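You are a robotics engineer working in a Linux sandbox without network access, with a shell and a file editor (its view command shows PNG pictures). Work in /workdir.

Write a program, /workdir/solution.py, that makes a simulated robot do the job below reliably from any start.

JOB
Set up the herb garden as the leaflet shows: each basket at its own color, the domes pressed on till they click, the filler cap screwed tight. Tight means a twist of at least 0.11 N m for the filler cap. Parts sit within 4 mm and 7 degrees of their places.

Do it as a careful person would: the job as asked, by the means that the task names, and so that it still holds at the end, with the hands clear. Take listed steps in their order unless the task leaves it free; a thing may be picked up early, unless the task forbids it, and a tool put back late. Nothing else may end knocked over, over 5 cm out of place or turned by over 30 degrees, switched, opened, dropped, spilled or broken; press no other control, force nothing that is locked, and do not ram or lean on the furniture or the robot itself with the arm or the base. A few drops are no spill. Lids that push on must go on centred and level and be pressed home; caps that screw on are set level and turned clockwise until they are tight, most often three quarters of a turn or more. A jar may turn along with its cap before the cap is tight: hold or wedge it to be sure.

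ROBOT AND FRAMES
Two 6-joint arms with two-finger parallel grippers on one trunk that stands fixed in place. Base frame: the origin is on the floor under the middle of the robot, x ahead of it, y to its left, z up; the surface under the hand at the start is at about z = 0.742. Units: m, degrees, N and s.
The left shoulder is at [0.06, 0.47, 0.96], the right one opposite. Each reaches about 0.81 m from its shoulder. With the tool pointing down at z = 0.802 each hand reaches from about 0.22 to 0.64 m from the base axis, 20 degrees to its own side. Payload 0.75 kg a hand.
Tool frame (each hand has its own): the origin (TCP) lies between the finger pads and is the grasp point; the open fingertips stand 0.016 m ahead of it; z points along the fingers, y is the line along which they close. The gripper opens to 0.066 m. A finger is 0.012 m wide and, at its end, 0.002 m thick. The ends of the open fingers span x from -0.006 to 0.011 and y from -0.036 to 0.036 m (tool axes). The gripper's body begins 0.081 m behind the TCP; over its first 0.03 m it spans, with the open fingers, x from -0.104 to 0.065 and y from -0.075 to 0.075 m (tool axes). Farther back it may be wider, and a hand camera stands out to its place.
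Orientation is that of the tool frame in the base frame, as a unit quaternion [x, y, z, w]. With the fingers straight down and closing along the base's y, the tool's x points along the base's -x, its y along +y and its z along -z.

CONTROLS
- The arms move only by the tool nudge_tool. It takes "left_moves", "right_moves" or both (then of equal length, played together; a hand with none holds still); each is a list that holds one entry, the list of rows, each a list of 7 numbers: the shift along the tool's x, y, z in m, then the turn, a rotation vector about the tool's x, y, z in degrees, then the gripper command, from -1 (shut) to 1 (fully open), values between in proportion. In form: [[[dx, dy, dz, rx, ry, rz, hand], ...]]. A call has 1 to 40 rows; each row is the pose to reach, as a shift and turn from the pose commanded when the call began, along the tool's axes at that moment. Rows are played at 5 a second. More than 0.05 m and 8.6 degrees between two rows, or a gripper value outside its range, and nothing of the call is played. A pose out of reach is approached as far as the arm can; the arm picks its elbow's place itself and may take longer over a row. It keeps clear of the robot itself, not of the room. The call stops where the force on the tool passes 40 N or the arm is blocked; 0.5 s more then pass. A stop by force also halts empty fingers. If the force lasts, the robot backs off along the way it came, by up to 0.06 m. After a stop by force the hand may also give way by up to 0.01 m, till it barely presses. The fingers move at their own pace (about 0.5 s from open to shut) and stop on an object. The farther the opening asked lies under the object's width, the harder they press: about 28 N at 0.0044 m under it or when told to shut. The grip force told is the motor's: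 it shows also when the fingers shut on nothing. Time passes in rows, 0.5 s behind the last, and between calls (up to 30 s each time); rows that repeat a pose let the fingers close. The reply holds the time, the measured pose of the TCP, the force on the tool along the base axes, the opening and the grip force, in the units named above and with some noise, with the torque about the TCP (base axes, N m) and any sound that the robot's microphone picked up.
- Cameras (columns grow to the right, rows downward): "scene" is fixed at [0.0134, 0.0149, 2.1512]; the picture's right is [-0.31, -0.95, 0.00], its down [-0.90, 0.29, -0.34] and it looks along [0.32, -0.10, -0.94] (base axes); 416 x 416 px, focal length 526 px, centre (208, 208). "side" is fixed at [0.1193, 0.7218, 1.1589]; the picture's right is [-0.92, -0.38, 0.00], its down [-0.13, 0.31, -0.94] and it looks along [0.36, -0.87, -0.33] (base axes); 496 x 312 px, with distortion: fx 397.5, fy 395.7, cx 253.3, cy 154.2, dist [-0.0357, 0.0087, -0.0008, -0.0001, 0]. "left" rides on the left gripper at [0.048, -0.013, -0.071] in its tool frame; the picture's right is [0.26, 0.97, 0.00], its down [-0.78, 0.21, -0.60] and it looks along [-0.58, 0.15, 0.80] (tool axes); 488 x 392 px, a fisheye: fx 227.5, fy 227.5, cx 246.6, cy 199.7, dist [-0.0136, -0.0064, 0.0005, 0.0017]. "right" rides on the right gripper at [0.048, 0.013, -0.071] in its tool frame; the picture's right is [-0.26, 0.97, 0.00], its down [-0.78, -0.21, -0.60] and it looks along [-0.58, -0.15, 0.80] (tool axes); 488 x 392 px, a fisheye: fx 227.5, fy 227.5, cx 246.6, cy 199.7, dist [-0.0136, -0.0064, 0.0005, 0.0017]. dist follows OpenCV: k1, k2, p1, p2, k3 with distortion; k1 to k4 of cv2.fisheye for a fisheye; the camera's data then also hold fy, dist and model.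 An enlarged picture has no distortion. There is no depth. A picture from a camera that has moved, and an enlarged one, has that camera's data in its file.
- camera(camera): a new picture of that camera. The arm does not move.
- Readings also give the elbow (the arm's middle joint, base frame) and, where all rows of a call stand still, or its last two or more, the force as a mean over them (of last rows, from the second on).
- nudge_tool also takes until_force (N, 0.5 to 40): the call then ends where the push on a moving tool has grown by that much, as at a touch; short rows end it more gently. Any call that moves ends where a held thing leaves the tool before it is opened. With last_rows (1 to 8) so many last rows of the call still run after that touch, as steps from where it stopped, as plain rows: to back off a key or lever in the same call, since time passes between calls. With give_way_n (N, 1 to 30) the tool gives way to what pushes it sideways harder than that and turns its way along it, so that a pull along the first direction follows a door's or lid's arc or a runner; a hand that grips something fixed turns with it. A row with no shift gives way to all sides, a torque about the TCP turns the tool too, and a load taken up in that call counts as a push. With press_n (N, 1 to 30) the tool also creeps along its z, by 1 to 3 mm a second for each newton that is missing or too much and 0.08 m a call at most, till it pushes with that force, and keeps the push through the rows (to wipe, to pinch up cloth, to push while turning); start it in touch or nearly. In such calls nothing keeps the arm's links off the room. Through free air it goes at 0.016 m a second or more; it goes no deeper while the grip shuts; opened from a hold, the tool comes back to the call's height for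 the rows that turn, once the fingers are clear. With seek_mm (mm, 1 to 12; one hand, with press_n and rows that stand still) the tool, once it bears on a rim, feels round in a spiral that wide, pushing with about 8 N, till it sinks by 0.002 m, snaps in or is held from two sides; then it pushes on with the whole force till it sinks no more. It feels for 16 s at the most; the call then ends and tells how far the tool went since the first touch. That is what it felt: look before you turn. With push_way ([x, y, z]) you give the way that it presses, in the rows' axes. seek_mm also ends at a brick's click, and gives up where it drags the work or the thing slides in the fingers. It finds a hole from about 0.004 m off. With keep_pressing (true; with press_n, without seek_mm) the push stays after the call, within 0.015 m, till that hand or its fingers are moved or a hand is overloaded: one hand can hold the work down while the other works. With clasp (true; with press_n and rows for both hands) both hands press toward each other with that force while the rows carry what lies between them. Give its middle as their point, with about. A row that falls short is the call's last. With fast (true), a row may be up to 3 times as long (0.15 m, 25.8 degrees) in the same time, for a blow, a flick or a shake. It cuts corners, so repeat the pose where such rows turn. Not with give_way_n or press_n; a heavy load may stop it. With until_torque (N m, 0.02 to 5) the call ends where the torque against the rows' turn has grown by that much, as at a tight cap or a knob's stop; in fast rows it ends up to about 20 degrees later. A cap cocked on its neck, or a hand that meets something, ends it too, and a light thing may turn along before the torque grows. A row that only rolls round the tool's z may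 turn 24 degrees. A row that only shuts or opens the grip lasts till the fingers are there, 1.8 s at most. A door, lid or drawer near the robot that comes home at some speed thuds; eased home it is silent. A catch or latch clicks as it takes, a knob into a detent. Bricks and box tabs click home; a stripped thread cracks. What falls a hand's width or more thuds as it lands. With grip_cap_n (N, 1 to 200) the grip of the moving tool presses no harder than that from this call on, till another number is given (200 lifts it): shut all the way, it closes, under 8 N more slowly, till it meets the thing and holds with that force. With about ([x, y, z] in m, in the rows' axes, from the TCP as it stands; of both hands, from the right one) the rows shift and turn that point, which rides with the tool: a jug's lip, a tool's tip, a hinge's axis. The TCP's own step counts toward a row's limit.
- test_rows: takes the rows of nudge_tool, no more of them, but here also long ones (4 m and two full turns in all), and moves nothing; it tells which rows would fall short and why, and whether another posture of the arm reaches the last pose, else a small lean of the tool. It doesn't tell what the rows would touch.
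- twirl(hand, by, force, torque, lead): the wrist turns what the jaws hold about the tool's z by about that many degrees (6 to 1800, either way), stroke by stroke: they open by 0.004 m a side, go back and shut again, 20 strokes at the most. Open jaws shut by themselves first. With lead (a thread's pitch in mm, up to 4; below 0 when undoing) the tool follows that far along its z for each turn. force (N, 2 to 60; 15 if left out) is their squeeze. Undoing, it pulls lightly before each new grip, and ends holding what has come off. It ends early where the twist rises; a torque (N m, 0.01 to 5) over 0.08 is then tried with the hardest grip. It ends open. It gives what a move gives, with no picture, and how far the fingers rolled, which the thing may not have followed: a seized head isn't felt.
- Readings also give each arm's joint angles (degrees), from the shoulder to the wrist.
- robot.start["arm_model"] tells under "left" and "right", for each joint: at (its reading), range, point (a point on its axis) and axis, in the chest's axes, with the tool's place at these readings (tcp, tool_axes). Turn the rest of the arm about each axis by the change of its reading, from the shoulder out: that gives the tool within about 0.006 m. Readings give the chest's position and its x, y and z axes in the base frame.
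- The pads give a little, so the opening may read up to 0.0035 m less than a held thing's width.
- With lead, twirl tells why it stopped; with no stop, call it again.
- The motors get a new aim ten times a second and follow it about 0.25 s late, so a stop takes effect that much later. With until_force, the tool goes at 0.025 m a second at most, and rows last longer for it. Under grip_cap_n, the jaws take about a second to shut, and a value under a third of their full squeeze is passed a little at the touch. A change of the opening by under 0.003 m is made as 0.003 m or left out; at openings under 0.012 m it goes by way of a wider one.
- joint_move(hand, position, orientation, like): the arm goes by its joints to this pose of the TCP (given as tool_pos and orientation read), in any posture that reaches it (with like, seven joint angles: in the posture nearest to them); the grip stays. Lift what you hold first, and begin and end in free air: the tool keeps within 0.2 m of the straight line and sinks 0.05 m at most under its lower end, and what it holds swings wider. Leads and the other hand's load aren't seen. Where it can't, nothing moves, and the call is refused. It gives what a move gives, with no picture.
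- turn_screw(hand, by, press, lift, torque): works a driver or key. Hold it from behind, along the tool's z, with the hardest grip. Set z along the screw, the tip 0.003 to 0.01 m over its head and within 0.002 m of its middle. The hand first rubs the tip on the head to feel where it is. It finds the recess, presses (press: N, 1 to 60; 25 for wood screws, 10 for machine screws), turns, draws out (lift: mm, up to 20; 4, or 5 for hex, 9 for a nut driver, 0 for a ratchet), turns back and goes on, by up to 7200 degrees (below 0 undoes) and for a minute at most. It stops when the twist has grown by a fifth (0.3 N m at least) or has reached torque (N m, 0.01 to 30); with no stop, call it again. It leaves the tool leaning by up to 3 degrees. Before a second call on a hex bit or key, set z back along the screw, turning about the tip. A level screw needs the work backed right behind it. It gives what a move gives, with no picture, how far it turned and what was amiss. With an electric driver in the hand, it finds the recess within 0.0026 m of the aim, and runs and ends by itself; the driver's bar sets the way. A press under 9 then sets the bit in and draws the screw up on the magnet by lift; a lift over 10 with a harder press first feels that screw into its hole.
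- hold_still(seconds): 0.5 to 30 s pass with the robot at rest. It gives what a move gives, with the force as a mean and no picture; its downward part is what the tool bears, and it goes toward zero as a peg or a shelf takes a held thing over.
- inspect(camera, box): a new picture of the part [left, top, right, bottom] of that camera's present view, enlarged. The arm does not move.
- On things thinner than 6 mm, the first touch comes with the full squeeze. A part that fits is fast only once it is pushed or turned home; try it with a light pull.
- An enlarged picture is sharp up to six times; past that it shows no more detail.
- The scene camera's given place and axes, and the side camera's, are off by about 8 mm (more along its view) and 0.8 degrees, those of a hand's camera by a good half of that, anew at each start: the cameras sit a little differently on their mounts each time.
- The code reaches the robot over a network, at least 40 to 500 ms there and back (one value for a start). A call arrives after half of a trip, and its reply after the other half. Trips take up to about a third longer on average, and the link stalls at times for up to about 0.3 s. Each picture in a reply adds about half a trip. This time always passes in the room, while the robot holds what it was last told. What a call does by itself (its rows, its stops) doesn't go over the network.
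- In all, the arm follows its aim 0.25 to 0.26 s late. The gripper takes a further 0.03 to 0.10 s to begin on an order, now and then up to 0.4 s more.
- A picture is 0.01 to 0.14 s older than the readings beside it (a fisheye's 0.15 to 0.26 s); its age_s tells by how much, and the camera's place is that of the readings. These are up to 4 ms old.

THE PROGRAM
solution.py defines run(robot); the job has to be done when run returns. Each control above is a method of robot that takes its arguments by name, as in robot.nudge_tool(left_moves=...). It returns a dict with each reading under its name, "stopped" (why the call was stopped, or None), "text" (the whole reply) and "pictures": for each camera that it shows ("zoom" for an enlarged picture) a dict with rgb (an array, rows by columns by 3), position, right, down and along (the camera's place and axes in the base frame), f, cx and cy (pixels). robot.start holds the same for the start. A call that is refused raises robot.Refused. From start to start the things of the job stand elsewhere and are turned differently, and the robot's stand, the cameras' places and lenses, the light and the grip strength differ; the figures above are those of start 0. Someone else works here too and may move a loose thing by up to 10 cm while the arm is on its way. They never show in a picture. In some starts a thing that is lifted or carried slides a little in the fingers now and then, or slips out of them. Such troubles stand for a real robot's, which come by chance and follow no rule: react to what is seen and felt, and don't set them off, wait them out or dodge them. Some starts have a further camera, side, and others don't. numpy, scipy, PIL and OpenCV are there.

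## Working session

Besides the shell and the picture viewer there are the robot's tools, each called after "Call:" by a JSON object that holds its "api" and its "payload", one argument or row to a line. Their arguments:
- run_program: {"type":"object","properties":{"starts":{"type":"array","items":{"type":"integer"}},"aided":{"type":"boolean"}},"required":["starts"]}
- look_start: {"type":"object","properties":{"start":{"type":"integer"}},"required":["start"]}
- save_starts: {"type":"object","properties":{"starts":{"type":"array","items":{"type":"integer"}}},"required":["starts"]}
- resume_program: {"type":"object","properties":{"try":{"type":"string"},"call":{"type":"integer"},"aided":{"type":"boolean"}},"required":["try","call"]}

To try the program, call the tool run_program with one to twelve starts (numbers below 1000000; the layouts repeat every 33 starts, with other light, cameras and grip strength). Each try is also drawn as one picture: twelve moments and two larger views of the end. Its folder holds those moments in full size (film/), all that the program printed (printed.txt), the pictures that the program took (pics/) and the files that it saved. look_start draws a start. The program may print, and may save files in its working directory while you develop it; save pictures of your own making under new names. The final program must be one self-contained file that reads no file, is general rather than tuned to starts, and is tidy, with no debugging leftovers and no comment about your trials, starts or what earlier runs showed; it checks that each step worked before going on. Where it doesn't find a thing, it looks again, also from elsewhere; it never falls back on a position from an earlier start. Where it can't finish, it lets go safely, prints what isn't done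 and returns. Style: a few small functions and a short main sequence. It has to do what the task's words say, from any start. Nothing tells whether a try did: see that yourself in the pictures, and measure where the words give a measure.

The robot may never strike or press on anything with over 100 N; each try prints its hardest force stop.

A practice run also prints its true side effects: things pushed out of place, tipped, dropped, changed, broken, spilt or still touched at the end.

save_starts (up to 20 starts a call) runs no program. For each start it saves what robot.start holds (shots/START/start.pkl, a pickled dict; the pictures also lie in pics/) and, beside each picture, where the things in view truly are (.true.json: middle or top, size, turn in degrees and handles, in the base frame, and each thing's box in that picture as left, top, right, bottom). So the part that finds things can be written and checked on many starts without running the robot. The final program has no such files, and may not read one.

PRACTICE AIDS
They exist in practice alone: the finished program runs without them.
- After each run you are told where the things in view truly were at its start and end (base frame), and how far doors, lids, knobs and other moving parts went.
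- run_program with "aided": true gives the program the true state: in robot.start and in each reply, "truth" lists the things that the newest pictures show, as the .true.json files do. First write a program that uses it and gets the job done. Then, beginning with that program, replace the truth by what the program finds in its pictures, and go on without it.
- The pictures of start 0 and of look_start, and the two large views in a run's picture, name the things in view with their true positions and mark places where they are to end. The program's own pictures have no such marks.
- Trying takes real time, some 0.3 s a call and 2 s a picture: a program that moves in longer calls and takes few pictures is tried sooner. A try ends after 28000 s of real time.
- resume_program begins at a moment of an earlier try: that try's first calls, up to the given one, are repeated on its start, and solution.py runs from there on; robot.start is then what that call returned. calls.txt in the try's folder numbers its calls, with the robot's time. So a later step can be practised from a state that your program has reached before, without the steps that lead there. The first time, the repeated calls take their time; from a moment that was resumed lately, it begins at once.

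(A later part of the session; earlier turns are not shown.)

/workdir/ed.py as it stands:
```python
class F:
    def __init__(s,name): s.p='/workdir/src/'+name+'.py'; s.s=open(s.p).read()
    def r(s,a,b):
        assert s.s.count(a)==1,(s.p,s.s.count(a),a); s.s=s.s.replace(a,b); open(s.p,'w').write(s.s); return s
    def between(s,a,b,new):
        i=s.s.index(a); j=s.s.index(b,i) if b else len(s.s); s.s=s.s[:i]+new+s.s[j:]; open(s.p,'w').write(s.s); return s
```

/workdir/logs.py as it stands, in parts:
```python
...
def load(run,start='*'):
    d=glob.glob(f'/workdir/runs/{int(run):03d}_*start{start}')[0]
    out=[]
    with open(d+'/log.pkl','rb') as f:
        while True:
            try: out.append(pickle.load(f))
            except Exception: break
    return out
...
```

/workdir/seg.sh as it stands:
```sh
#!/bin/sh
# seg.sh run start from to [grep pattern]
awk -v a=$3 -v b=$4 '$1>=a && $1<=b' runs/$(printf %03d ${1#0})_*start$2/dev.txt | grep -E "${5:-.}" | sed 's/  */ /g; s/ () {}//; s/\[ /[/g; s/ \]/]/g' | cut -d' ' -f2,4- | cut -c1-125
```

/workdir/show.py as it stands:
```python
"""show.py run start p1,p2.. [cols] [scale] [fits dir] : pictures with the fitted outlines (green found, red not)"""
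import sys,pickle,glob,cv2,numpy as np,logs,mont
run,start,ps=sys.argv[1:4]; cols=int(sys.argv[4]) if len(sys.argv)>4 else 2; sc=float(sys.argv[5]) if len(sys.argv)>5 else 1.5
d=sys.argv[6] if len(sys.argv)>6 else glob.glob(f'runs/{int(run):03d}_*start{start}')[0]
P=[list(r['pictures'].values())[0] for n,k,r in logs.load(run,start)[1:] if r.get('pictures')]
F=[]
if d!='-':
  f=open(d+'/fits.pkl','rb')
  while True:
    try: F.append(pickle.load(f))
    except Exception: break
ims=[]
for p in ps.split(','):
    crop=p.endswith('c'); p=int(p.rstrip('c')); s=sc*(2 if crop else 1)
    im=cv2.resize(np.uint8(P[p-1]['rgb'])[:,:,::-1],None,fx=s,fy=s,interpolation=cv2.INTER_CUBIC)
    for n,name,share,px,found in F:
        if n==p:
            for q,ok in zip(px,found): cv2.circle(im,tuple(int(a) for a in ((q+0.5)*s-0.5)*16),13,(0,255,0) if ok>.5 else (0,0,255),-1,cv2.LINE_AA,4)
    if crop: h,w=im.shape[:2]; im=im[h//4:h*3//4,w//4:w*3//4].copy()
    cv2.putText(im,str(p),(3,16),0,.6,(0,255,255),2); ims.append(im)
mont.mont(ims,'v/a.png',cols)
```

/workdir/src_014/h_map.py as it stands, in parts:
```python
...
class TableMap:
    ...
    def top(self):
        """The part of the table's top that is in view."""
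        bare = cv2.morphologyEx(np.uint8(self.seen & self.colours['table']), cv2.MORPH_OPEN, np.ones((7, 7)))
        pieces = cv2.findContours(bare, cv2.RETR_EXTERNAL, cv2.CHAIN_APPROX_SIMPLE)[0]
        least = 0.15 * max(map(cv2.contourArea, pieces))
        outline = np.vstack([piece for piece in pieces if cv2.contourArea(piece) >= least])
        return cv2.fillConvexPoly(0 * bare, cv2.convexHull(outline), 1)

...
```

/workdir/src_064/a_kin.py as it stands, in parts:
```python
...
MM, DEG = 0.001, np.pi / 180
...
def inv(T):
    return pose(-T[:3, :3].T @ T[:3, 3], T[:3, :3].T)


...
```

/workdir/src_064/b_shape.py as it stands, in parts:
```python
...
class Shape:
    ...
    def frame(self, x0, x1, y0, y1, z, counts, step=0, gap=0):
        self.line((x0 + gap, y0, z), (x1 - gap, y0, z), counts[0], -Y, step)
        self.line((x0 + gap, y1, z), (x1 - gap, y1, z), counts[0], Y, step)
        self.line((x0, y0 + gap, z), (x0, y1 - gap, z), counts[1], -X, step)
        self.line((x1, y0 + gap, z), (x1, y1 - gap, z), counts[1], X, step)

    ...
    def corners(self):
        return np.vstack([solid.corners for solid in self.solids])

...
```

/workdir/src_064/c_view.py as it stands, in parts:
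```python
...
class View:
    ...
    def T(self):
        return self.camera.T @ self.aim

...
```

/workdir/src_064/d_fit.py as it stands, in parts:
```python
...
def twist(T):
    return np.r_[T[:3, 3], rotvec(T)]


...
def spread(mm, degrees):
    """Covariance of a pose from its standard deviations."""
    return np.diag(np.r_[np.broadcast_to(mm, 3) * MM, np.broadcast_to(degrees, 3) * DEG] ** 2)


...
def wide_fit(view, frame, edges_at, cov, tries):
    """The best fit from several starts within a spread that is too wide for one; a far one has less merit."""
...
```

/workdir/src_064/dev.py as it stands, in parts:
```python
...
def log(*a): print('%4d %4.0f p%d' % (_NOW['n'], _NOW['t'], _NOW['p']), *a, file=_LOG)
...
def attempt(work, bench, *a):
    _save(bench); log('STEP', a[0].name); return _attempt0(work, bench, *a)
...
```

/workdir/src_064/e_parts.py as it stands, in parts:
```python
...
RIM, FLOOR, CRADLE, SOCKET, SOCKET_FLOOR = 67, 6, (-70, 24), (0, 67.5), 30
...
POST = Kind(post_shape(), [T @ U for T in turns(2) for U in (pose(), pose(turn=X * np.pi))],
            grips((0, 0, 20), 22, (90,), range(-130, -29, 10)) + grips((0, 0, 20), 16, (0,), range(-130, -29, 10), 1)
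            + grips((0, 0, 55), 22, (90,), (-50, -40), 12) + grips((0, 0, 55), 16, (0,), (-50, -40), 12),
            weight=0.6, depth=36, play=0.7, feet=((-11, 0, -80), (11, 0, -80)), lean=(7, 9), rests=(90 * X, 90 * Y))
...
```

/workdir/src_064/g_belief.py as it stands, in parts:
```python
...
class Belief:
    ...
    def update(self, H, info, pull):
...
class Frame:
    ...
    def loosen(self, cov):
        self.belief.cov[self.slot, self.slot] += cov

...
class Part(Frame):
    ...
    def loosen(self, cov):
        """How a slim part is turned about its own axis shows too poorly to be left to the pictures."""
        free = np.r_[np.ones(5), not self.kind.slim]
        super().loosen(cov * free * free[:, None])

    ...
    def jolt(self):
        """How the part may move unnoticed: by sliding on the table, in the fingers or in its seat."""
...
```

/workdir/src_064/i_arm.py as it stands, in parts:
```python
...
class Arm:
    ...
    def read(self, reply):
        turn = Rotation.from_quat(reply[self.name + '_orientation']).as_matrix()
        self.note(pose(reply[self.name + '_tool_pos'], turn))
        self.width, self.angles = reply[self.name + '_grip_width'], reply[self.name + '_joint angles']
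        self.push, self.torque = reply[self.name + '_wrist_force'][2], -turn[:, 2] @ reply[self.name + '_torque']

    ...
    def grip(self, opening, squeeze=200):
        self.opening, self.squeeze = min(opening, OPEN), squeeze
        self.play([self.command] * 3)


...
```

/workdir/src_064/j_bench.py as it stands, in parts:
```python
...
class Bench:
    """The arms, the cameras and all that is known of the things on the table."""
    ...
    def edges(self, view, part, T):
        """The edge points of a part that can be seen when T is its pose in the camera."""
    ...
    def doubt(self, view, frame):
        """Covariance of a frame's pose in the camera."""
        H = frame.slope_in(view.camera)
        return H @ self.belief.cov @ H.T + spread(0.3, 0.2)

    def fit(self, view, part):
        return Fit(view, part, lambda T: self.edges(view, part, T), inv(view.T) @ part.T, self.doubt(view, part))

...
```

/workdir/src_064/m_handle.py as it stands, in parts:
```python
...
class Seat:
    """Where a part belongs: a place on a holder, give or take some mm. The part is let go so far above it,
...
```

```bash
cd /workdir && awk '$1>=622 && $1<=655' runs/064_start184/dev.txt | grep -E "fit .* post|PLAN|grip" | sed 's/  */ /g' | cut -c1-110; python3 shw.py 4 0.8 64:184:235,238,239,240,241,243,245,247
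```

```text
 622 1014 p232 fit right post 0.78 100 m 1.35 [ 1.7 0.1 -0.2 -0.4 0.3 -0.1]
 622 1014 p232 PLAN post [0.31 0. ] right tilt 19 width 0.022 stop None
 624 1018 p233 fit right post 0.76 99 m 1.22 [-0.2 -0.5 0. 0.2 -0.2 -0.1]
 627 1021 p234 fit right post 0.73 114 m 1.45 [ 0. -0.1 0.5 0.3 -0.1 0. ]
 628 1023 p234 grip (0, 28) w 20.9 26.0
 630 1025 p235 fit right post 0.76 97 m 1.36 [ 0.2 -1.1 -1.6 -0.7 0.2 0. ]
 632 1032 p236 fit right post 0.67 83 m 1.27 [ 0.4 -1.3 -0.9 -1.9 -0.8 0. ]
 635 1038 p238 fit right post 0.71 83 m 1.27 [ 0.1 -0.2 0.3 -0.1 -0.1 0. ]
 636 1038 p239 fit left post 0.83 52 m 1.30 [-0.5 0.6 -3.5 2.1 1.4 -0.5]
 638 1042 p240 fit right post 0.72 80 m 1.34 [ 1.2 -2.2 -0.6 -3.7 -1.8 0. ]
 639 1042 p241 fit left post 0.77 61 m 1.36 [ 0.4 2. -1.3 3. -0.5 -0.7]
 641 1044 p242 fit right post 0.63 87 m 1.12 [-1.7 0.2 -0.1 0.8 3.1 -0. ]
 642 1044 p243 fit left post 0.81 60 m 1.35 [ 0. 0.4 -0.1 0.1 0. -0.1]
 644 1047 p244 fit right post 0.72 80 m 1.30 [ 1. -2.1 1. -3.7 -1.7 0.4]
 645 1047 p245 fit left post 0.86 53 m 1.32 [ 0.8 1.1 10.2 2.2 -4. -0.8]
 650 1055 p246 fit right post 0.88 69 m 1.41 [-2.3 0.8 1.7 1.3 6.2 -2.7]
 651 1055 p247 fit left post 0.76 55 m 1.40 [ 0.1 -0.6 0. 0.1 -0. -0.1]
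 653 1057 p248 fit right post 0.86 65 m 1.47 [-0.2 0.4 0.3 0.3 0.5 -0. ]
 654 1057 p249 fit left post 0.81 56 m 1.45 [ 0.1 -0.5 0. -0.9 -0.1 -0.1]
```

View /workdir/v/a.png

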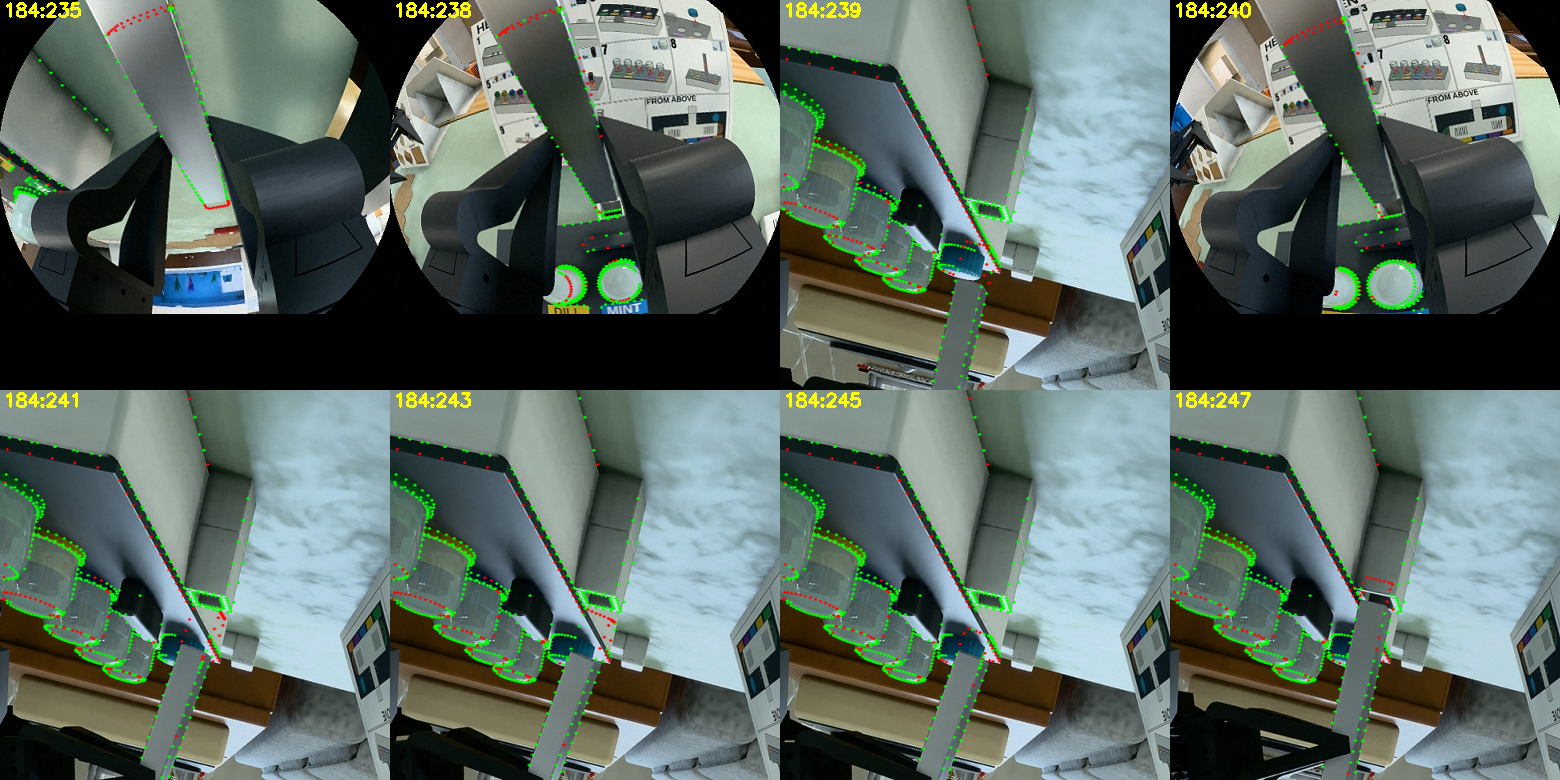

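```bash
cd /workdir && awk '$1>=0 && $1<=622' runs/064_start184/dev.txt | grep -E "fit .* post|PLAN post" | sed 's/  */ /g' | cut -c1-110; for d in runs/05[78]_* runs/06[04]_*; do echo -n "${d##*start}: "; awk '/STEP post/{on=1} /STEP lamp/{on=0} on && $4=="PLAN" {printf "| "} on && $4=="fit" && $6=="post" && n++<14 {printf "%s ", substr($7,2)}' $d/dev.txt; echo; done
```

```text
 15 12 p9 fit scene post 0.80 114 m 0.99 [-2.9 -8.1 23.5 -0.6 -1.2 -0.1]
 30 55 p16 fit right post 0.54 68 m 0.38 [ 0.9 -0.3 -0. -0. -0.1 0. ]
 32 59 p17 fit right post 0.77 53 m 0.68 [-0.2 0.3 -0.1 0.1 -0. -0. ]
 607 987 p227 PLAN post [ 0.26 -0.52] right tilt -10 width 0.022 stop [0.32 0. ]
 609 994 p228 fit right post 0.79 100 m 1.22 [-0.2 0.2 0.7 0. -0.6 -0.1]
 612 998 p229 fit right post 0.71 100 m 1.48 [-0.3 -0.3 -0.2 -0. 0.3 0. ]
 616 1003 p230 fit right post 0.85 93 m 1.56 [ 0.2 -1.9 -1. 0.8 0.1 0. ]
 618 1009 p231 fit right post 0.83 93 m 1.51 [-0.1 -0.5 0.2 1.3 -0.6 -0. ]
 622 1014 p232 fit right post 0.78 100 m 1.35 [ 1.7 0.1 -0.2 -0.4 0.3 -0.1]
 622 1014 p232 PLAN post [0.31 0. ] right tilt 19 width 0.022 stop None
135: | .95 .96 .99 .97 .97 .00 .94 .00 .97 .00 .99 .00 .97 .98 
136: | .00 .91 .95 .00 .91 | .95 .86 .93 .86 .90 .92 .99 .91 .96 
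137: | .25 .93 | .86 .72 .81 .92 .94 | .96 .91 .89 .96 .94 .86 .91 
138: | .93 .98 .99 .00 .95 | .93 .97 .96 .96 .97 .86 .99 .95 .00 
139: | .93 .91 .92 .99 .99 | .00 .93 .87 .89 .92 .90 .88 .94 .91 
144: | .00 .93 .93 .86 .94 | .87 .79 .80 .70 .97 .96 .97 .89 .00 
145: | .78 .88 .93 .87 .97 .98 .97 .00 .98 .96 .00 .94 .95 .98 
146: | .78 .89 .90 .89 .89 .68 .92 .98 .93 .94 .93 .96 .85 .96 
147: | .00 .82 .93 .97 .00 | .95 .94 .99 .97 .97 .92 .96 .92 .95 
148: | .93 .75 .83 .92 .95 | .99 .96 .90 .92 .93 .91 .00 .92 .90 | 
151: | .91 .89 .96 .94 .93 .68 .94 .79 .94 .78 .95 .77 .95 .70 
152: | .97 .81 .84 .91 .92 | .89 .89 .86 .90 .93 .96 .91 .94 .91 
153: | .00 .94 .93 .97 .96 .99 | .95 .98 .92 .95 .93 .94 .86 .87 
154: | .94 .93 .98 .95 .94 | .93 .77 .91 .92 .91 .92 .94 .98 .92 
155: | .67 .92 .97 .96 .93 | .93 .88 .90 .96 .99 .96 .93 .86 .96 
156: | .96 .99 .00 .98 .97 | .00 .99 .96 .00 .98 .93 .00 .90 .98 
157: | .00 .97 .93 .94 .00 | .99 .97 .95 .95 .89 .83 .90 .92 .99 
158: | .95 .80 .94 .91 .95 | .99 .76 .95 .96 .97 .84 .94 .86 .97 
159: | .00 .99 .97 .99 .99 .93 .98 .00 .95 .97 .96 .00 .96 .96 
160: | .70 .96 .94 .92 .94 .95 .96 .94 .96 .99 .95 .97 .92 .95 
161: | .93 .93 .91 .90 .88 .99 .96 .94 .80 .00 .91 .97 .88 .96 
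162: | .98 .93 .91 .91 .00 | .00 .99 .94 .00 | .98 .95 .94 .93 .95 
163: | .97 .92 .93 .00 .97 | .96 .95 .00 .98 .98 .99 .94 .88 .96 | 
164: | .93 .85 .96 .99 .99 .97 .97 .90 .99 .96 .98 .96 .98 .98 
165: | .90 .75 .99 .93 .97 | .98 .98 .92 .96 .97 | .97 .86 .94 .85 
166: | .84 .89 .92 .95 .94 .00 | .98 .92 .93 .96 .95 .00 .97 .91 
167: | .90 .97 .96 .94 .92 .97 .96 .00 .95 .96 .96 .98 .93 .93 
168: | .94 .92 .83 .87 .90 .00 .83 .93 .87 .96 .85 .89 .83 .79 
169: | .89 .91 .92 .97 .00 | .98 .98 .96 .00 .00 .96 .00 .96 .97 
170: | .83 .77 .95 .00 .00 | .00 .90 .93 .96 .97 .99 .00 .00 .98 
171: 
172: | .90 .86 .92 .95 .91 | .89 .87 .86 .93 .94 .89 .97 .81 .97 
173: | .84 .96 .96 .98 .92 .93 .00 .96 .96 .94 .94 .96 .94 .95 
174: | .92 .82 .89 .86 .85 .00 .92 .94 .89 .97 .95 .96 .92 .98 
175: | .86 .91 .95 .00 .00 .80 .95 .98 .99 .98 .98 .92 .00 .84 
176: | .77 .79 .92 .96 .89 | .96 .95 .97 .94 .93 .88 .91 .91 .92 
177: | .90 .77 .93 .93 .94 | .88 .84 .93 .94 .95 .94 .91 .85 .88 
178: | .75 .98 .97 .96 .98 .94 .98 .95 .98 .91 .97 .95 .98 .97 
179: | .98 .97 .95 .96 .93 .71 .99 .87 .94 .76 .88 .98 .92 .93 
180: | .00 .84 .97 .99 .98 | .94 .88 .96 .97 .98 .98 .95 .96 .87 
181: | .84 .91 .00 .97 | .80 .83 .92 .96 .00 | .00 .96 .98 .93 .87 
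182: | .96 .91 .88 .92 .99 | .99 .88 .97 .82 .81 .00 .85 .91 .84 
183: | .00 .88 .93 .89 .97 .00 | .00 .00 .00 .94 .96 .91 .94 .00 
184: | .79 .71 .85 .83 .78 | .76 .73 .76 .67 .71 .83 .72 .77 .63 | 
185: | .99 .84 .98 .97 .00 | .93 .93 .96 .95 .95 .92 .95 .98 .98 
186: | .00 .96 .99 .98 .00 | .98 .98 .99 .96 .98 .96 .90 .00 .94 
187: | .74 .92 .99 .99 | .96 .90 .94 .99 .86 | .94 .93 .96 .99 .94 
188: | .95 .94 .86 .86 .91 | .98 .75 .78 .97 .97 .95 .92 .97 .00 
```

```bash
cd /workdir && cat bed.py | head -50; cat logs.py; sed -n 1,58p src/d_fit.py; head -12 mock.py
```

```text
"""offline test of observe() under slides"""
from ev import *
def cases(run,starts,per=40):
    out=[]; rng=np.random.default_rng(1)
    for st in starts:
        c=Ctx(run,st); G={}
        for d in c.O:
            T=d['poses'][d['part']]
            if not d['ok'] or T is None or d['cam']=='scene' or np.linalg.norm(T[:3,3])>.2 or c.P[d['p']-1].get('model')!='fisheye': continue
            if st==50 and 40<d['p']<142: continue
            cat='held' if d['held'] else 'table' if d['jolt'][2,2]<1e-7 or 'post' in d['name'] and (d['camT']@T)[2,3]<.77 else 'seat'
            if d['name'] in('tank','leaflet'): continue
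            G.setdefault((cat,d['name'].split()[-1]),[]).append(d)
        for k,L in G.items():
            for i in rng.permutation(len(L))[:4 if k[0]=='held' else 2]:
                d=dict(L[i]); pic=dict(c.P[d['p']-1]); d.update(cat=k[0],kind=k[1],pic=pic,tag=f"{st}:{d['p']}"); out.append(d)
        del c
    return out
if __name__=='__main__' and len(sys.argv)>1:
    C=cases(20,range(46,54)); pickle.dump(C,open('/tmp/cases.pkl','wb')); print(len(C))
def bed(part=0,of=1,slides=True):
    C=[d for d in pickle.load(open('/tmp/cases.pkl','rb')) if d['cat'] in os.environ.get('CAT','held table seat')][part::of]; c=Ctx(20,49); b=c.b; R=[]
    for i,d in enumerate(C):
        c.P={d['p']-1:d['pic']}; v,p=c.set(d); rng=np.random.default_rng(d['p'])
        T=np.float64(d['poses'][d['part']]); u,s,w=np.linalg.svd(T[:3,:3]); T[:3,:3]=u@w
        b.squash=lambda part: pose()
        if d['held'] and p.kind.soft:
            across=(d['local']@T)[1,:3]; sh=np.clip(1-(d['width']+.7)*MM/p.kind.grips[0].width,0,.25); b.squash=lambda part: pose(turn=np.eye(3)-sh*np.outer(across,across))
        b.doubt=lambda v,p: d['doubt']; got=[]
        b.accept=lambda fit,least=.55: (got.append(fit),fit.share>least)[1]
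        holder=type('H',(),{})(); holder.parent=1
        if d['held']: holder.T=v.T@inv(d['local']); p.parent=holder
        elif d['cat']=='seat': p.parent=b.tank
        else: p.parent=b.table
        def run(G):
            p.local=inv(p.parent.T)@v.T@G; ok=b.observe(v,p); return ok,got[-1]
        ok,f=run(T)
        if f.count<30: continue
        row=dict(tag=d['tag'],cat=d['cat'],kind=d['kind'],share=f.share,ok=ok,res=[]); T=f.T; W=v.T@T
        row['move']=np.linalg.norm(apply(T,p.kind.feet)-apply(d['poses'][d['part']],p.kind.feet),axis=1).max()/MM
        for size in ((3,6,10) if d['held'] else (6,12,25) if d['cat']=='table' else (4,8,15)) if slides else ():
            if d['held']:
                tool=holder.T; way=-Z+tool[:3,1]*tool[2,1]; way=unit(way+.4*rng.standard_normal()*tool[:3,0]); A=tool@pose(TIP)
                G=pose(-way*size*MM)@A@pose(turn=Y*rng.standard_normal()*size*.6*DEG)@inv(A)@W
            else: G=pose(size*MM*unit(np.r_[rng.standard_normal(2),0 if d['cat']=='table' else -2*rng.random()]))@W
            ok,g=run(inv(v.T)@G); pts=p.kind.feet if d['held'] else f.middle[None]
            e=np.linalg.norm(apply(g.T,pts)-apply(T,pts),axis=1).max()/MM
            row['res'].append(1 if not ok else 0 if e<2.5 else 2); row.setdefault('e',[]).append((round(e,1),round(g.share,2)))
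        R.append(row)
    return R
import pickle, glob
def load(run,start='*'):
    d=glob.glob(f'/workdir/runs/{int(run):03d}_*start{start}')[0]
    out=[]
    with open(d+'/log.pkl','rb') as f:
        while True:
            try: out.append(pickle.load(f))
            except Exception: break
    return out
def pics(L):
    """(note, kw, picture, last readings, truth)"""
    out=[]; note=(None,{}); last=L[0][2]
    for n,kw,r in L[1:]:
        if n.startswith('note:'): note=(n[5:],kw); continue
        if 'left_tool_pos' in r: last=r
        for p in r.get('pictures',{}).values(): out.append((note[0],note[1],p,last,r.get('truth')))
    return out


# ---------------------------------------------------------------- fitting outlines

def twist(T):
    return np.r_[T[:3, 3], rotvec(T)]


def moved(T, step):
    """The pose T after a small shift and turn along its own axes."""
    return T @ pose(step[:3], step[3:])


def carry(T):
    """Takes a small shift and turn in T's axes into those of the frame that T is given in."""
    A = np.zeros((6, 6))
    A[:3, :3] = A[3:, 3:] = T[:3, :3]
    A[:3, 3:] = np.cross(T[:3, 3], T[:3, :3].T).T
    return A


def spread(mm, degrees):
    """Covariance of a pose from its standard deviations."""
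    return np.diag(np.r_[np.broadcast_to(mm, 3) * MM, np.broadcast_to(degrees, 3) * DEG] ** 2)


def slopes(view, points, normals, T):
    """How far each edge point moves along its normal, in pixels, for each small change of T."""
    local = apply(T, points)
    shifts = view.project(local[:, None] + 1e-5 * T[:3, :3].T) - view.project(local)[:, None]
    linear = (shifts * normals[:, None]).sum(2) / 1e-5
    return np.hstack([linear, np.cross(points, linear)])


def search(view, edges, T, cov):
    """The pose within the spread cov around T at which most edge points lie on a colour step."""
    edges = edges[::len(edges) // 150 + 1]
    pixels, normals = view.outline(edges, T)
    root = np.linalg.cholesky(cov + 1e-14 * np.eye(6))
    J = slopes(view, edges[:, :3], normals, T) @ root
    reach = int(np.clip(3.5 * np.linalg.norm(J, axis=1).max() + 3, 4, 70))
    offsets, strengths = view.steps(pixels, normals, edges[:, 9], reach)
    marks = np.sqrt(np.clip((strengths - 0.5) / 4, 0, 1)).astype(np.float32)
    _, sizes, axes = np.linalg.svd(J / np.sqrt(len(J)), full_matrices=False)
    rows, rng = np.arange(len(edges)), np.random.default_rng(0)
    best, width, count = np.zeros((1, 6)), np.inf, 3000
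    for blur in np.maximum(sizes[0] / np.array([5, 8, 14, 25, 50]), 0.7):
        soft = np.minimum(cv2.GaussianBlur(marks, (0, 1), 2 * blur) * 5 * blur, 1)
        soft = soft - 0.5 * np.minimum(cv2.GaussianBlur(marks, (0, 1), 8 * blur) * 5 * blur, 1)
        noise = rng.standard_normal((count, len(sizes))) * np.minimum(width / (sizes + 1e-9), 1.2 if count > 1500 else 0.4)
        tries = np.vstack([best, best[rng.integers(len(best), size=count)] + noise @ axes])
        columns = np.clip((2 * tries @ J.T + marks.shape[1] / 2).astype(int), 0, marks.shape[1] - 1)
        scores = soft[rows, columns].mean(1) - 0.004 * (tries ** 2).sum(1)
        best, width, count = tries[np.argsort(-scores)[:30]], blur, 1000
    return moved(T, root @ best[0])


def stretches(pixels, normals):
"""kinematic mock: ideal arms, faked perception"""
import os; os.environ["OPENBLAS_NUM_THREADS"]="1"; os.environ["OMP_NUM_THREADS"]="1"
import glob, sys, pickle, lay as LAY, time, traceback
for _f in sorted(glob.glob('/workdir/src/[a-y]_*.py')): exec(compile(open(_f).read(),_f,'exec'))
np.set_printoptions(precision=2,suppress=True,linewidth=220)
def truth_poses(things):
    out={}
    for t in things:
        n=t['name']; key={'herb garden tank':'tank','garden pump':'pump','herb garden deck':'deck','peat sponge':'sponge','lamp post':'post','grow lamp':'lamp','filler cap':'filler cap'}.get(n,n.replace(' pod',''))
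        T=pose((*t['centre'][:2],t['foot_top_z'][0]),Z*t['yaw']*DEG)
        if key=='tank': T=T@pose((0,-.0125,0))
        if key=='post': T=T@POST.rests[0]
```

```bash
cd /workdir && cat > t.py <<'EOF'
from ed import F
F('j_bench').r('''            other = wide_fit(view, part, lambda T: self.edges(view, part, T), self.doubt(view, part) + part.jolt(), 10)
''','''            jolt = part.jolt() + spread(part.kind.lengthwise * Z, 0)
            other = wide_fit(view, part, lambda T: self.edges(view, part, T), self.doubt(view, part) + jolt, 10)
''').r("                part.loosen(part.jolt())\n","                part.loosen(jolt)\n")
F('e_parts').r("""for the others. Soft parts give in a grip.\"\"\"""","""for the others. Soft parts give in a grip. A long part may be mistaken by so many mm lengthwise.\"\"\"""").r(
"lean=(0, 0), rests=(0 * X,), fallen=()):","lean=(0, 0), rests=(0 * X,), fallen=(), lengthwise=0):").r(
"        self.slim = np.hypot(*shape.corners().T[:2]).max() < 22 * MM","        self.slim, self.lengthwise = np.hypot(*shape.corners().T[:2]).max() < 22 * MM, lengthwise").r(
"lean=(7, 9), rests=(90 * X, 90 * Y))","lean=(7, 9), rests=(90 * X, 90 * Y),\n            lengthwise=15)")
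EOF
python3 t.py
cat > rp.py <<'EOF'
"""rp.py run lengthwise starts...: offline replay of the post step"""
import os; os.environ["OPENBLAS_NUM_THREADS"]="1"; os.environ["OMP_NUM_THREADS"]="1"
import glob, sys, pickle
for _f in sorted(glob.glob('/workdir/src/[a-y]_*.py')): exec(compile(open(_f).read(),_f,'exec'))
POST.lengthwise=float(sys.argv[2])
class End(BaseException): pass
_acc=Bench.accept; OUT=[]
def acc(b,fit,*a):
    if getattr(fit.frame,'name','')=='post' and fit.count: 
        j=twist(inv(fit.frame.T)@fit.view.T@fit.T)[2]/MM
        OUT.append(('%.2f'%fit.share).lstrip('0')+('(%+.0f)'%j if abs(j)>2.5 else ''))
    return _acc(b,fit,*a)
Bench.accept=acc
for st in sys.argv[3:]:
    d=glob.glob(f'/workdir/runs/{int(sys.argv[1]):03d}_*start{st}')[0]
    call=int([l for l in open(d+'/dev.txt') if 'STEP post' in l][-1].split()[0])
    f=open(d+'/log.pkl','rb')
    class R:
        class Refused(Exception): pass
        start=pickle.load(f)[2]
        def __getattr__(s,name):
            def c(**kw):
                nm,_,r=pickle.load(f)
                if nm!=name: raise End(nm)
                return r
            return c
    for _ in range(call): pickle.load(f)
    b=Bench(R()); Fr=b.belief.frames; g=open(d+'/states.pkl','rb'); n=-1
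    while n<call: n,s=pickle.load(g)
    for fr,(p,dd) in zip(Fr,s['frames']): vars(fr).update(dd); fr.parent=None if p is None else Fr[p]
    for a,dd in zip(b.arms,s['arms']): vars(a).update({k:v for k,v in dd.items() if k=='command' or np.shape(v)==np.shape(getattr(a,k,None))})
    b.belief.cov=s['cov']; b.top=np.unpackbits(s['top']).reshape(b.top.shape); b.clutter=np.unpackbits(s['clutter']).reshape(b.top.shape)>0
    OUT.clear(); seat=Seat(b.tank, (*SOCKET, SOCKET_FLOOR + 80), within=5); e='done'
    try: attempt(install,b,b.post,seat)
    except End as x: e='diverged'
    print(st,e,' '.join(OUT),flush=True)
EOF
(python3 rp.py 64 15 184 177 178 179 180 181 > /tmp/o1 2>&1 & python3 rp.py 64 15 182 183 185 186 187 188 > /tmp/o2 2>&1; wait); cat /tmp/o1 /tmp/o2 | cut -c1-260
```

```text
184 diverged .79 .71 .98(-16) .99
177 done .90 .77 .92 .96 .94 .88 .84 .94 .95 .95 .93 .93 .88 .88 .87 .92 .86 .93 .90 .90 .97 .96 .94 .89 .91 .95 .87 .78
178 done .75 .98 .97 .96 .98 .94 .98 .95 .98 .91 .97 .95 .98 .97 .98 .97 .93 1.00 .95 .92 .92 .88 .89 .96 1.00
post: something is in the way
179 diverged .98 .97 .94 .97 .93 .76 .99 .94(-10)
180 done 1.00 .84 .97 .99 .98 .94 .88 .96 .97 .98 .95 .93 .96 .87 .96 .95 .93 .93 .95 .95
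post: stopped in row 6 (right hand): the held thing left the tool; the commanded pose is now the measured one
181 done .84 .91 1.00 .97 .80 .83 .92 .96 1.00 1.00 .96 .98 .93 .88 .84 .92 .88 .95 .99 .96 .95 .91 .90 .95 .97 .93 .91 .88
182 diverged .96 .91 .88 .93 .98 .99 .88 .97 .86 .84(-3) .84 .84 .90 .84 .89 .84 .90 .79 .82 .88(+3) .86 .94 .87 1.00 .89
183 done 1.00 .88 .93 .89 .97 1.00 .95 1.00 .97 .98 .98 .95 .94 1.00 .97 .96 .90 .95 .93 1.00 .96
185 done .99 .84 .98 .97 1.00 .93 .93 .96 .95 .95 .92 .95 .98 .98 .91 .99 .95 .99 .93 .94
186 done 1.00 .96 .99 .98 1.00 .98 .98 .99 .97 .97 .95 .91 1.00 .92 .97 .93 1.00 .98 .89 .96 .92 .98 .94 .99
post: stopped in row 6 (right hand): the held thing left the tool; the commanded pose is now the measured one
post: the fingers did not close on it
187 diverged .74 .92 .99(-3) .99 .96 .90 .94 .99 .85 .91 .93
188 done .95 .94 .92 .95 .93 .97 .75 .78 .97 .97 .95 .92 .97 1.00 .95 .94 .97 .92 .94 1.00 .92 1.00 .96 .95 .98 .92 .95 .93 .92 .98 .76
```

```bash
cd /workdir && awk '/STEP post/{on=1} /STEP lamp/{on=0} on' runs/064_start179/dev.txt | grep -E "fit .* post|LOWER|PLACED" | sed 's/  */ /g' | cut -c1-110 | head -32; cat > t.py <<'EOF'
from ed import F
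F('j_bench').r("spread(part.kind.lengthwise * Z, 0)","spread((held and fit.share < 0.87) * part.kind.lengthwise * Z, 0)")
EOF
python3 t.py; ls runs/058_*/log.pkl runs/060_*/log.pkl | wc -l; (python3 rp.py 64 15 184 177 179 182 187 188 > /tmp/o1 2>&1;  python3 rp.py 58 15 153 154 155 158 160 161 162 163 >> /tmp/o1 2>&1 ) & python3 rp.py 60 15 165 166 167 168 169 170 172 173 174 175 176 > /tmp/o2 2>&1; wait; cat /tmp/o1 /tmp/o2 | cut -c1-200
```

```text
 690 1144 p268 fit right post 0.98 100 m 1.30 [-0.1 0.4 -0.1 -0. 0.2 -0. ]
 693 1148 p269 fit right post 0.97 100 m 1.48 [ 0.3 0.8 0.3 -0. -0. -0.1]
 696 1151 p270 fit right post 0.95 95 m 1.54 [-0.6 -0.2 2.1 2.1 -0.1 -2.6]
 698 1157 p271 fit right post 0.96 94 m 1.50 [-0.1 -2.1 -1.6 0.4 -0. -1.7]
 701 1164 p273 fit right post 0.93 96 m 1.52 [-0. 0.1 -0.1 -0.1 -0. -0. ]
 702 1164 p274 fit left post 0.71 48 m 0.91 [ 0.1 0.5 -0.6 -0.8 0.1 0. ]
 704 1168 p275 fit right post 0.99 95 m 1.55 [-0. -0.1 1.1 1.2 -0.1 -1.6]
 705 1168 p276 fit left post 0.87 59 m 1.36 [ 0.1 1. -1.1 -1.9 0.1 0. ]
 705 1168 p276 LOWER 44 beside 0.6 above 44.2 [-7.9 11.3 41.1 -9.9 -7. 0.1] ()
 710 1177 p277 fit right post 0.94 79 m 1.42 [-0.1 0. -0.4 0.2 -0.2 0. ]
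 711 1177 p278 fit left post 0.76 45 m 1.34 [ 0.1 0.8 -1. -1.1 0.1 -0. ]
 711 1177 p278 LOWER 30 beside 0.2 above 28.4 [ 0. 1.3 28.3 -0.9 0.1 0.4] (0,)
 713 1180 p279 fit right post 0.88 85 m 1.44 [ 0. 1.1 2.3 3.5 -0.3 -2.4]
 714 1180 p280 fit left post 0.98 44 m 1.29 [-0. -0.7 -2.5 -3. 0.2 -0.1]
 714 1180 p280 LOWER 11 beside 0.6 above 11.0 [ 0.5 -0.2 11. 0.4 0. 0. ] (0,)
 716 1183 p281 fit right post 0.92 85 m 1.42 [ 0.1 1.5 1.9 3.2 0. -2.1]
 717 1183 p282 fit left post 0.93 44 m 1.27 [-0.1 -0.9 -3. -3.2 0.2 -0.1]
 717 1183 p282 LOWER -0 beside 1.3 above -2.7 [ 0.1 1. -2.7 0.2 0.1 0.1] (1,)
 720 1187 p283 fit right post 0.89 90 m 1.45 [-0.3 0.5 4. 3.7 -0.6 -0.1]
 720 1187 p283 PLACED post [ 0.2 1.4 -1.2 0.6 -0.1 0.2]
24
184 diverged .79 .71 .98(-16) .99
177 done .90 .77 .93 .93 .94 .88 .84 .93 .94 .95 .94 .91 .85 .88 .87 .92 .94 .92 .96 .88 1.00 .94 .82 .98 .76 .95 .82 .80
179 done .98 .97 .95 .96 .93 .71 .99 .87 .94 .76 .88 .98(-3) .92 .93(-3) .89(+4)
182 diverged .96 .91 .88 .92 .99 .99 .88 .97 .82 .81 1.00 .85 .91 .84 .88 .87 .85 .89 .89 .92 .91 .99 .87 .99 .80 .94 .86 1.00 .93 .93 .89
post: stopped in row 6 (right hand): the held thing left the tool; the commanded pose is now the measured one
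187 done .74 .92 .99(-3) .99 .96 .90 .94 .99 .86 .94 .93 .96 .99 .94 .94 .88 .96 .89 .95 .89 .96 .91 .97 .89 .95 .84 .93
188 done .95 .94 .92 .92 .91 .97 .75 .78 .97 .97 .95 .92 .97 1.00 .93 .94 .95 .92 .90 1.00 .92 1.00 .94 .95 .96 .92 .95 .93 .97 .98 .76
153 done 1.00 .94 .93 .97 .96 .99 .94 .95 .93 .93 .91 .91 .97 .90 .98 .92 .94 .92 .90 .96 1.00 .95 .85 .93 .95 .92
154 done .94 .93 .98 .93 .94 .93 .75 .92 .92 .89 .90 .96 .88 .85 .94 .84 .92 .96 .94 .94 .96 .93 .93 .98 .92 .80
155 diverged .67 .92 .91 .95 .88
158 done .95 .80 .94 .94 1.00 .99 .79 .86 .92 .94 .94 .93 .97 .92 .92 .92 .97 .90 .91 .96 .84 .97 .88 .82
160 done .70 .96 .94 .94 .95 .99 .95 .96 .89 .96 .95 .96 .92 .95 .91
161 done .93 .93 .91 .90 .91 .90 .95 .96 .79 .97 .80 .97 .90 .97 .83 .93 .87 .94 .84 .95 .90 .96
post: stopped in row 6 (right hand): the held thing left the tool; the commanded pose is now the measured one
162 done .98 .93 .93 .93 1.00 1.00 .96 .95 1.00 .96 .95 .94 .94 .96 .99 .91 .99 .93 .96 .88 .95 .99 .81 .99 .86 .99 .81 .85
163 diverged .97 .92 .93 .91(-3) .98 .95 .97 .97 .89 .96 .95 .99 .92 .92
165 diverged .90 .75 .99 .93 .97 .98 .98 .88 .96 .97 .97 .86 .92 .87 .91 .92 .90 .94 .81 .91 .82 .72 .84 .91
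166 done .84 .89 .92 .95 .94 1.00 .98 .92 .93 .96 .95 1.00 .97 .91 .95 1.00 1.00 .93 .98 .97 .90
167 done .90 .97 .96 .94 .92 .97 .96 1.00 .95 .96 .96 .98 .93 .93 .96 .93 .94
168 done .94 .92 .83 .87 .90 1.00 .83 .93 .87 .96 .85 .89 .83 .79 .89 .83 .81
169 done .89 .91 .92 .97 1.00 .98 .98 .96 1.00 1.00 .96 1.00 .96 .97 1.00 .99 1.00 .97 1.00 .96
post: something is in the way
170 diverged .83 .77 .92 1.00 .94
172 done .90 .86 .92 .95 .91 .89 .88 .86 .95 .88 .89 .97 .78 .98 .73 .95 .67 .97 .73 .88 .80 .97 .90 .93
173 diverged .84 .96 .96 .98 .92 .93 1.00 .96 .96 .94 .94 .96 .94 .95 1.00
174 done .92 .82 .89 .87 .85 1.00 .90 .94 .89 .97 .95 .96 .92 .98 .92 .97 .89 .96 .80
175 done .86 .91 .95 1.00 1.00 .80 .95 .98 .99 .98 .98 .92 1.00 .84 1.00 .93 1.00 .97 .97
176 done .77 .79 .92 .96 .89 .96 .95 .97 .94 .93 .88 .91 .91 .92 .96 .95 .98 .96 .96 1.00 .83 .98 .83 .92
```

```bash
cd /workdir; cat > t.py <<'EOF'
import pickle,glob,numpy as np,sys
for d in ['runs/064_start180','runs/058_start158']:
    n=int([l for l in open(d+'/dev.txt') if 'TROUBLE' in l and 'limit' in l][0].split()[0])
    f=open(d+'/log.pkl','rb'); print(d,n)
    for k in range(n+3):
        nm,kw,r=pickle.load(f)
        if k>=n-4 and nm=='nudge_tool':
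            h='right' if 'right_moves' in kw else 'left'
            rows=np.array(kw[h+'_moves'][0])
            print(k,len(rows),rows[-1].round(4),np.array(r[h+'_tool_pos'])*1000,r[h+'_wrist_force'],r[h+'_torque'],r[h+'_grip_width'],r[h+'_joint angles'],(r['stopped'] or '')[:20])
EOF
python3 t.py; ./seg.sh 064 180 140 175 'fit .* (deck|filler)|LOWER'
```

```text
runs/064_start180 160
156 5 [ 0.0133 -0.0012  0.0205  0.0232  0.0973  0.0908  0.303 ] [533.5 -26.3 839.7] [1.3, -0.1, 2.6] [-0.15, 0.12, 0.11] 0.0431 [35.8, 57.3, 0.0, 44.8, 28.6, 60.0, -59.1] 
158 3 [ 0.  0.  0.  0.  0.  0. -1.] [533.6 -26.9 837.5] [-10.0, -7.8, 1.3] [0.18, -0.25, -0.12] 0.0321 [35.7, 57.5, 0.0, 44.9, 28.8, 59.9, -59.6] 
159 9 [-4.10000e-03  2.40000e-03 -8.40000e-03  1.54098e+01 -6.61500e-01
  2.56562e+01 -1.00000e+00] [531.5 -27.9 835.7] [9.9, 8.8, 0.5] [-0.03, 0.25, 0.1] 0.0321 [40.1, 49.4, 0.0, 60.6, 14.9, 41.4, -22.7] 
160 10 [ 1.22000e-02  2.10000e-03  1.55000e-02  1.46625e+01  1.31770e+00
  2.58192e+01 -1.00000e+00] [528.2 -24.9 828.4] [6.1, 6.8, 0.3] [-0.38, 0.01, -0.01] 0.0323 [45.1, 50.0, 0.0, 60.4, -7.7, 40.9, 21.3] stopped in row 10 (r
161 3 [0.     0.     0.     0.     0.     0.     0.2818] [528.8 -25.7 828.4] [-0.6, -1.1, -1.6] [0.15, -0.07, -0.01] 0.0422 [45.0, 50.0, 0.0, 60.4, -7.6, 40.9, 21.4] 
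162 7 [-0.0359  0.0038 -0.0508 -0.9912 -2.8293  0.4635  0.2818] [532.4 -23.5 876.9] [1.6, 1.8, -3.8] [0.12, -0.18, 0.04] 0.0422 [44.7, 46.3, 0.0, 58.4, -6.2, 44.9, 19.9] 
runs/058_start158 129
125 3 [ 0.  0.  0.  0.  0.  0. -1.] [ 485.4 -160.6  828.6] [6.2, 3.2, -0.8] [0.07, 0.0, 0.0] 0.032 [33.5, 42.3, 0.0, 70.2, 7.1, 67.0, -103.3] 
126 9 [-1.00000e-04  1.80000e-03  5.50000e-03  4.37230e+00  1.98000e-01
  2.94353e+01 -1.00000e+00] [ 485.5 -160.6  828. ] [7.5, 6.2, -0.2] [-0.15, 0.16, 0.03] 0.0319 [33.7, 39.3, 0.0, 76.1, 7.2, 59.4, -74.7] 
127 9 [-8.00000e-04 -1.00000e-03 -5.00000e-04  5.08010e+00  1.10000e-03
  2.93539e+01 -1.00000e+00] [ 486.1 -159.3  828.8] [7.7, 5.0, 0.3] [0.05, 0.41, 0.01] 0.0319 [34.9, 36.8, 0.0, 80.9, 3.9, 52.5, -41.8] 
128 9 [-1.00000e-03 -7.00000e-04 -6.00000e-04  4.98340e+00 -1.84000e-02
  2.93657e+01 -1.00000e+00] [ 486.3 -158.   829.7] [6.0, 4.4, 0.5] [-0.12, 0.12, 0.02] 0.0319 [36.8, 35.8, 0.0, 82.8, -2.1, 49.6, -7.2] 
129 9 [ 1.90000e-03  0.00000e+00  9.80000e-03  5.14970e+00  1.17750e+00
  2.93715e+01 -1.00000e+00] [ 485.8 -158.2  826.9] [1.7, 0.9, -0.2] [0.17, 0.18, -0.05] 0.0314 [38.7, 36.7, 0.0, 81.8, -8.6, 51.2, 27.5] stopped in row 9 (ri
130 3 [0.     0.     0.     0.     0.     0.     0.2545] [ 485.6 -158.   826.9] [-1.7, -1.2, -2.1] [0.1, -0.19, 0.08] 0.0414 [38.7, 36.7, 0.0, 81.8, -8.5, 51.2, 27.0] 
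131 6 [-1.8300e-02 -1.0000e-04 -4.9900e-02 -9.3300e-01 -2.4201e+00  2.1260e-01
  2.5450e-01] [ 489.9 -155.3  870. ] [1.0, 0.4, -4.5] [0.04, -0.18, 0.03] 0.0414 [38.7, 33.0, 0.0, 79.7, -8.2, 55.3, 26.4] 
140 p60 fit right filler cap 1.00 48 m 1.16 [0.2 -0. 0.1 -0. -0.4 -0.1]
140 p60 fit right deck 0.92 172 m 2.10 [0.1 0. 0.2 -0. -0.1 0.]
140 p60 LOWER 7 beside 0.9 above 8.1 [0.7 0.4 8.1 -0. -0.7 0.3] ()
142 p61 fit right filler cap 1.00 50 m 1.22 [-0.1 -0.2 0.4 0.3 0.5 0.1]
142 p61 fit right deck 0.93 168 m 2.09 [0. 0.2 0. -0. -0. 0.1]
142 p61 LOWER -1 beside 1.2 above 2.6 [1. -0.1 2.6 0.3 0.5 0.1] (0,)
146 p63 fit right filler cap 1.00 49 m 1.18 [-0.3 0.1 0.1 0. 0.1 0.1]
146 p63 fit right deck 0.93 167 m 2.02 [2.1 -1. 3.2 0.2 -0.5 0.1]
147 p64 fit left deck 0.80 179 m 2.05 [-0.4 0.1 -0.5 -0.2 0.3 -0.]
147 p64 fit left filler cap 0.84 48 m 1.10 [0.2 -0.2 -0.4 -0.5 -1.6 0.]
151 p65 fit right deck 0.91 192 m 2.08 [-0. -0.5 -2.8 0. 0.3 0.1]
151 p65 fit right filler cap 0.97 52 m 1.13 [-0.8 1.7 9.7 -0.4 -1.1 0.1]
154 p66 fit right filler cap 0.94 63 m 1.22 [0.6 -0.5 -0.5 -0.1 0. -0.]
157 p67 fit right filler cap 0.85 63 m 1.13 [0.2 -0.1 0.3 0.1 -0. -0.]
165 p68 fit right deck 0.86 158 m 1.85 [-0.3 -0.6 -0.1 -0.1 -0.1 -0.6]
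165 p68 fit right filler cap 0.92 63 m 1.12 [-0.3 -0.7 -0.1 0.1 0.1 0.]
167 p69 fit right deck 0.84 275 m 2.08 [-0.6 -0.3 0.7 -0.1 0.2 -0.2]
167 p69 fit right filler cap 0.94 63 m 1.09 [-0.6 -0.2 -0. 0.1 0.1 -0.]
169 p70 fit right deck 0.85 162 m 2.07 [0. -0.1 -0.3 -0.1 -0. -0.2]
169 p70 fit right filler cap 0.97 63 m 1.18 [0. -0.2 -0.5 0.1 0. -0.]
171 p71 fit right filler cap 0.97 63 m 1.23 [-0.3 -0.6 -0.5 -0.1 0. 0.]
174 p72 fit right filler cap 0.80 63 m 1.16 [-0.1 -0.4 0.3 0.1 0. -0.]
```

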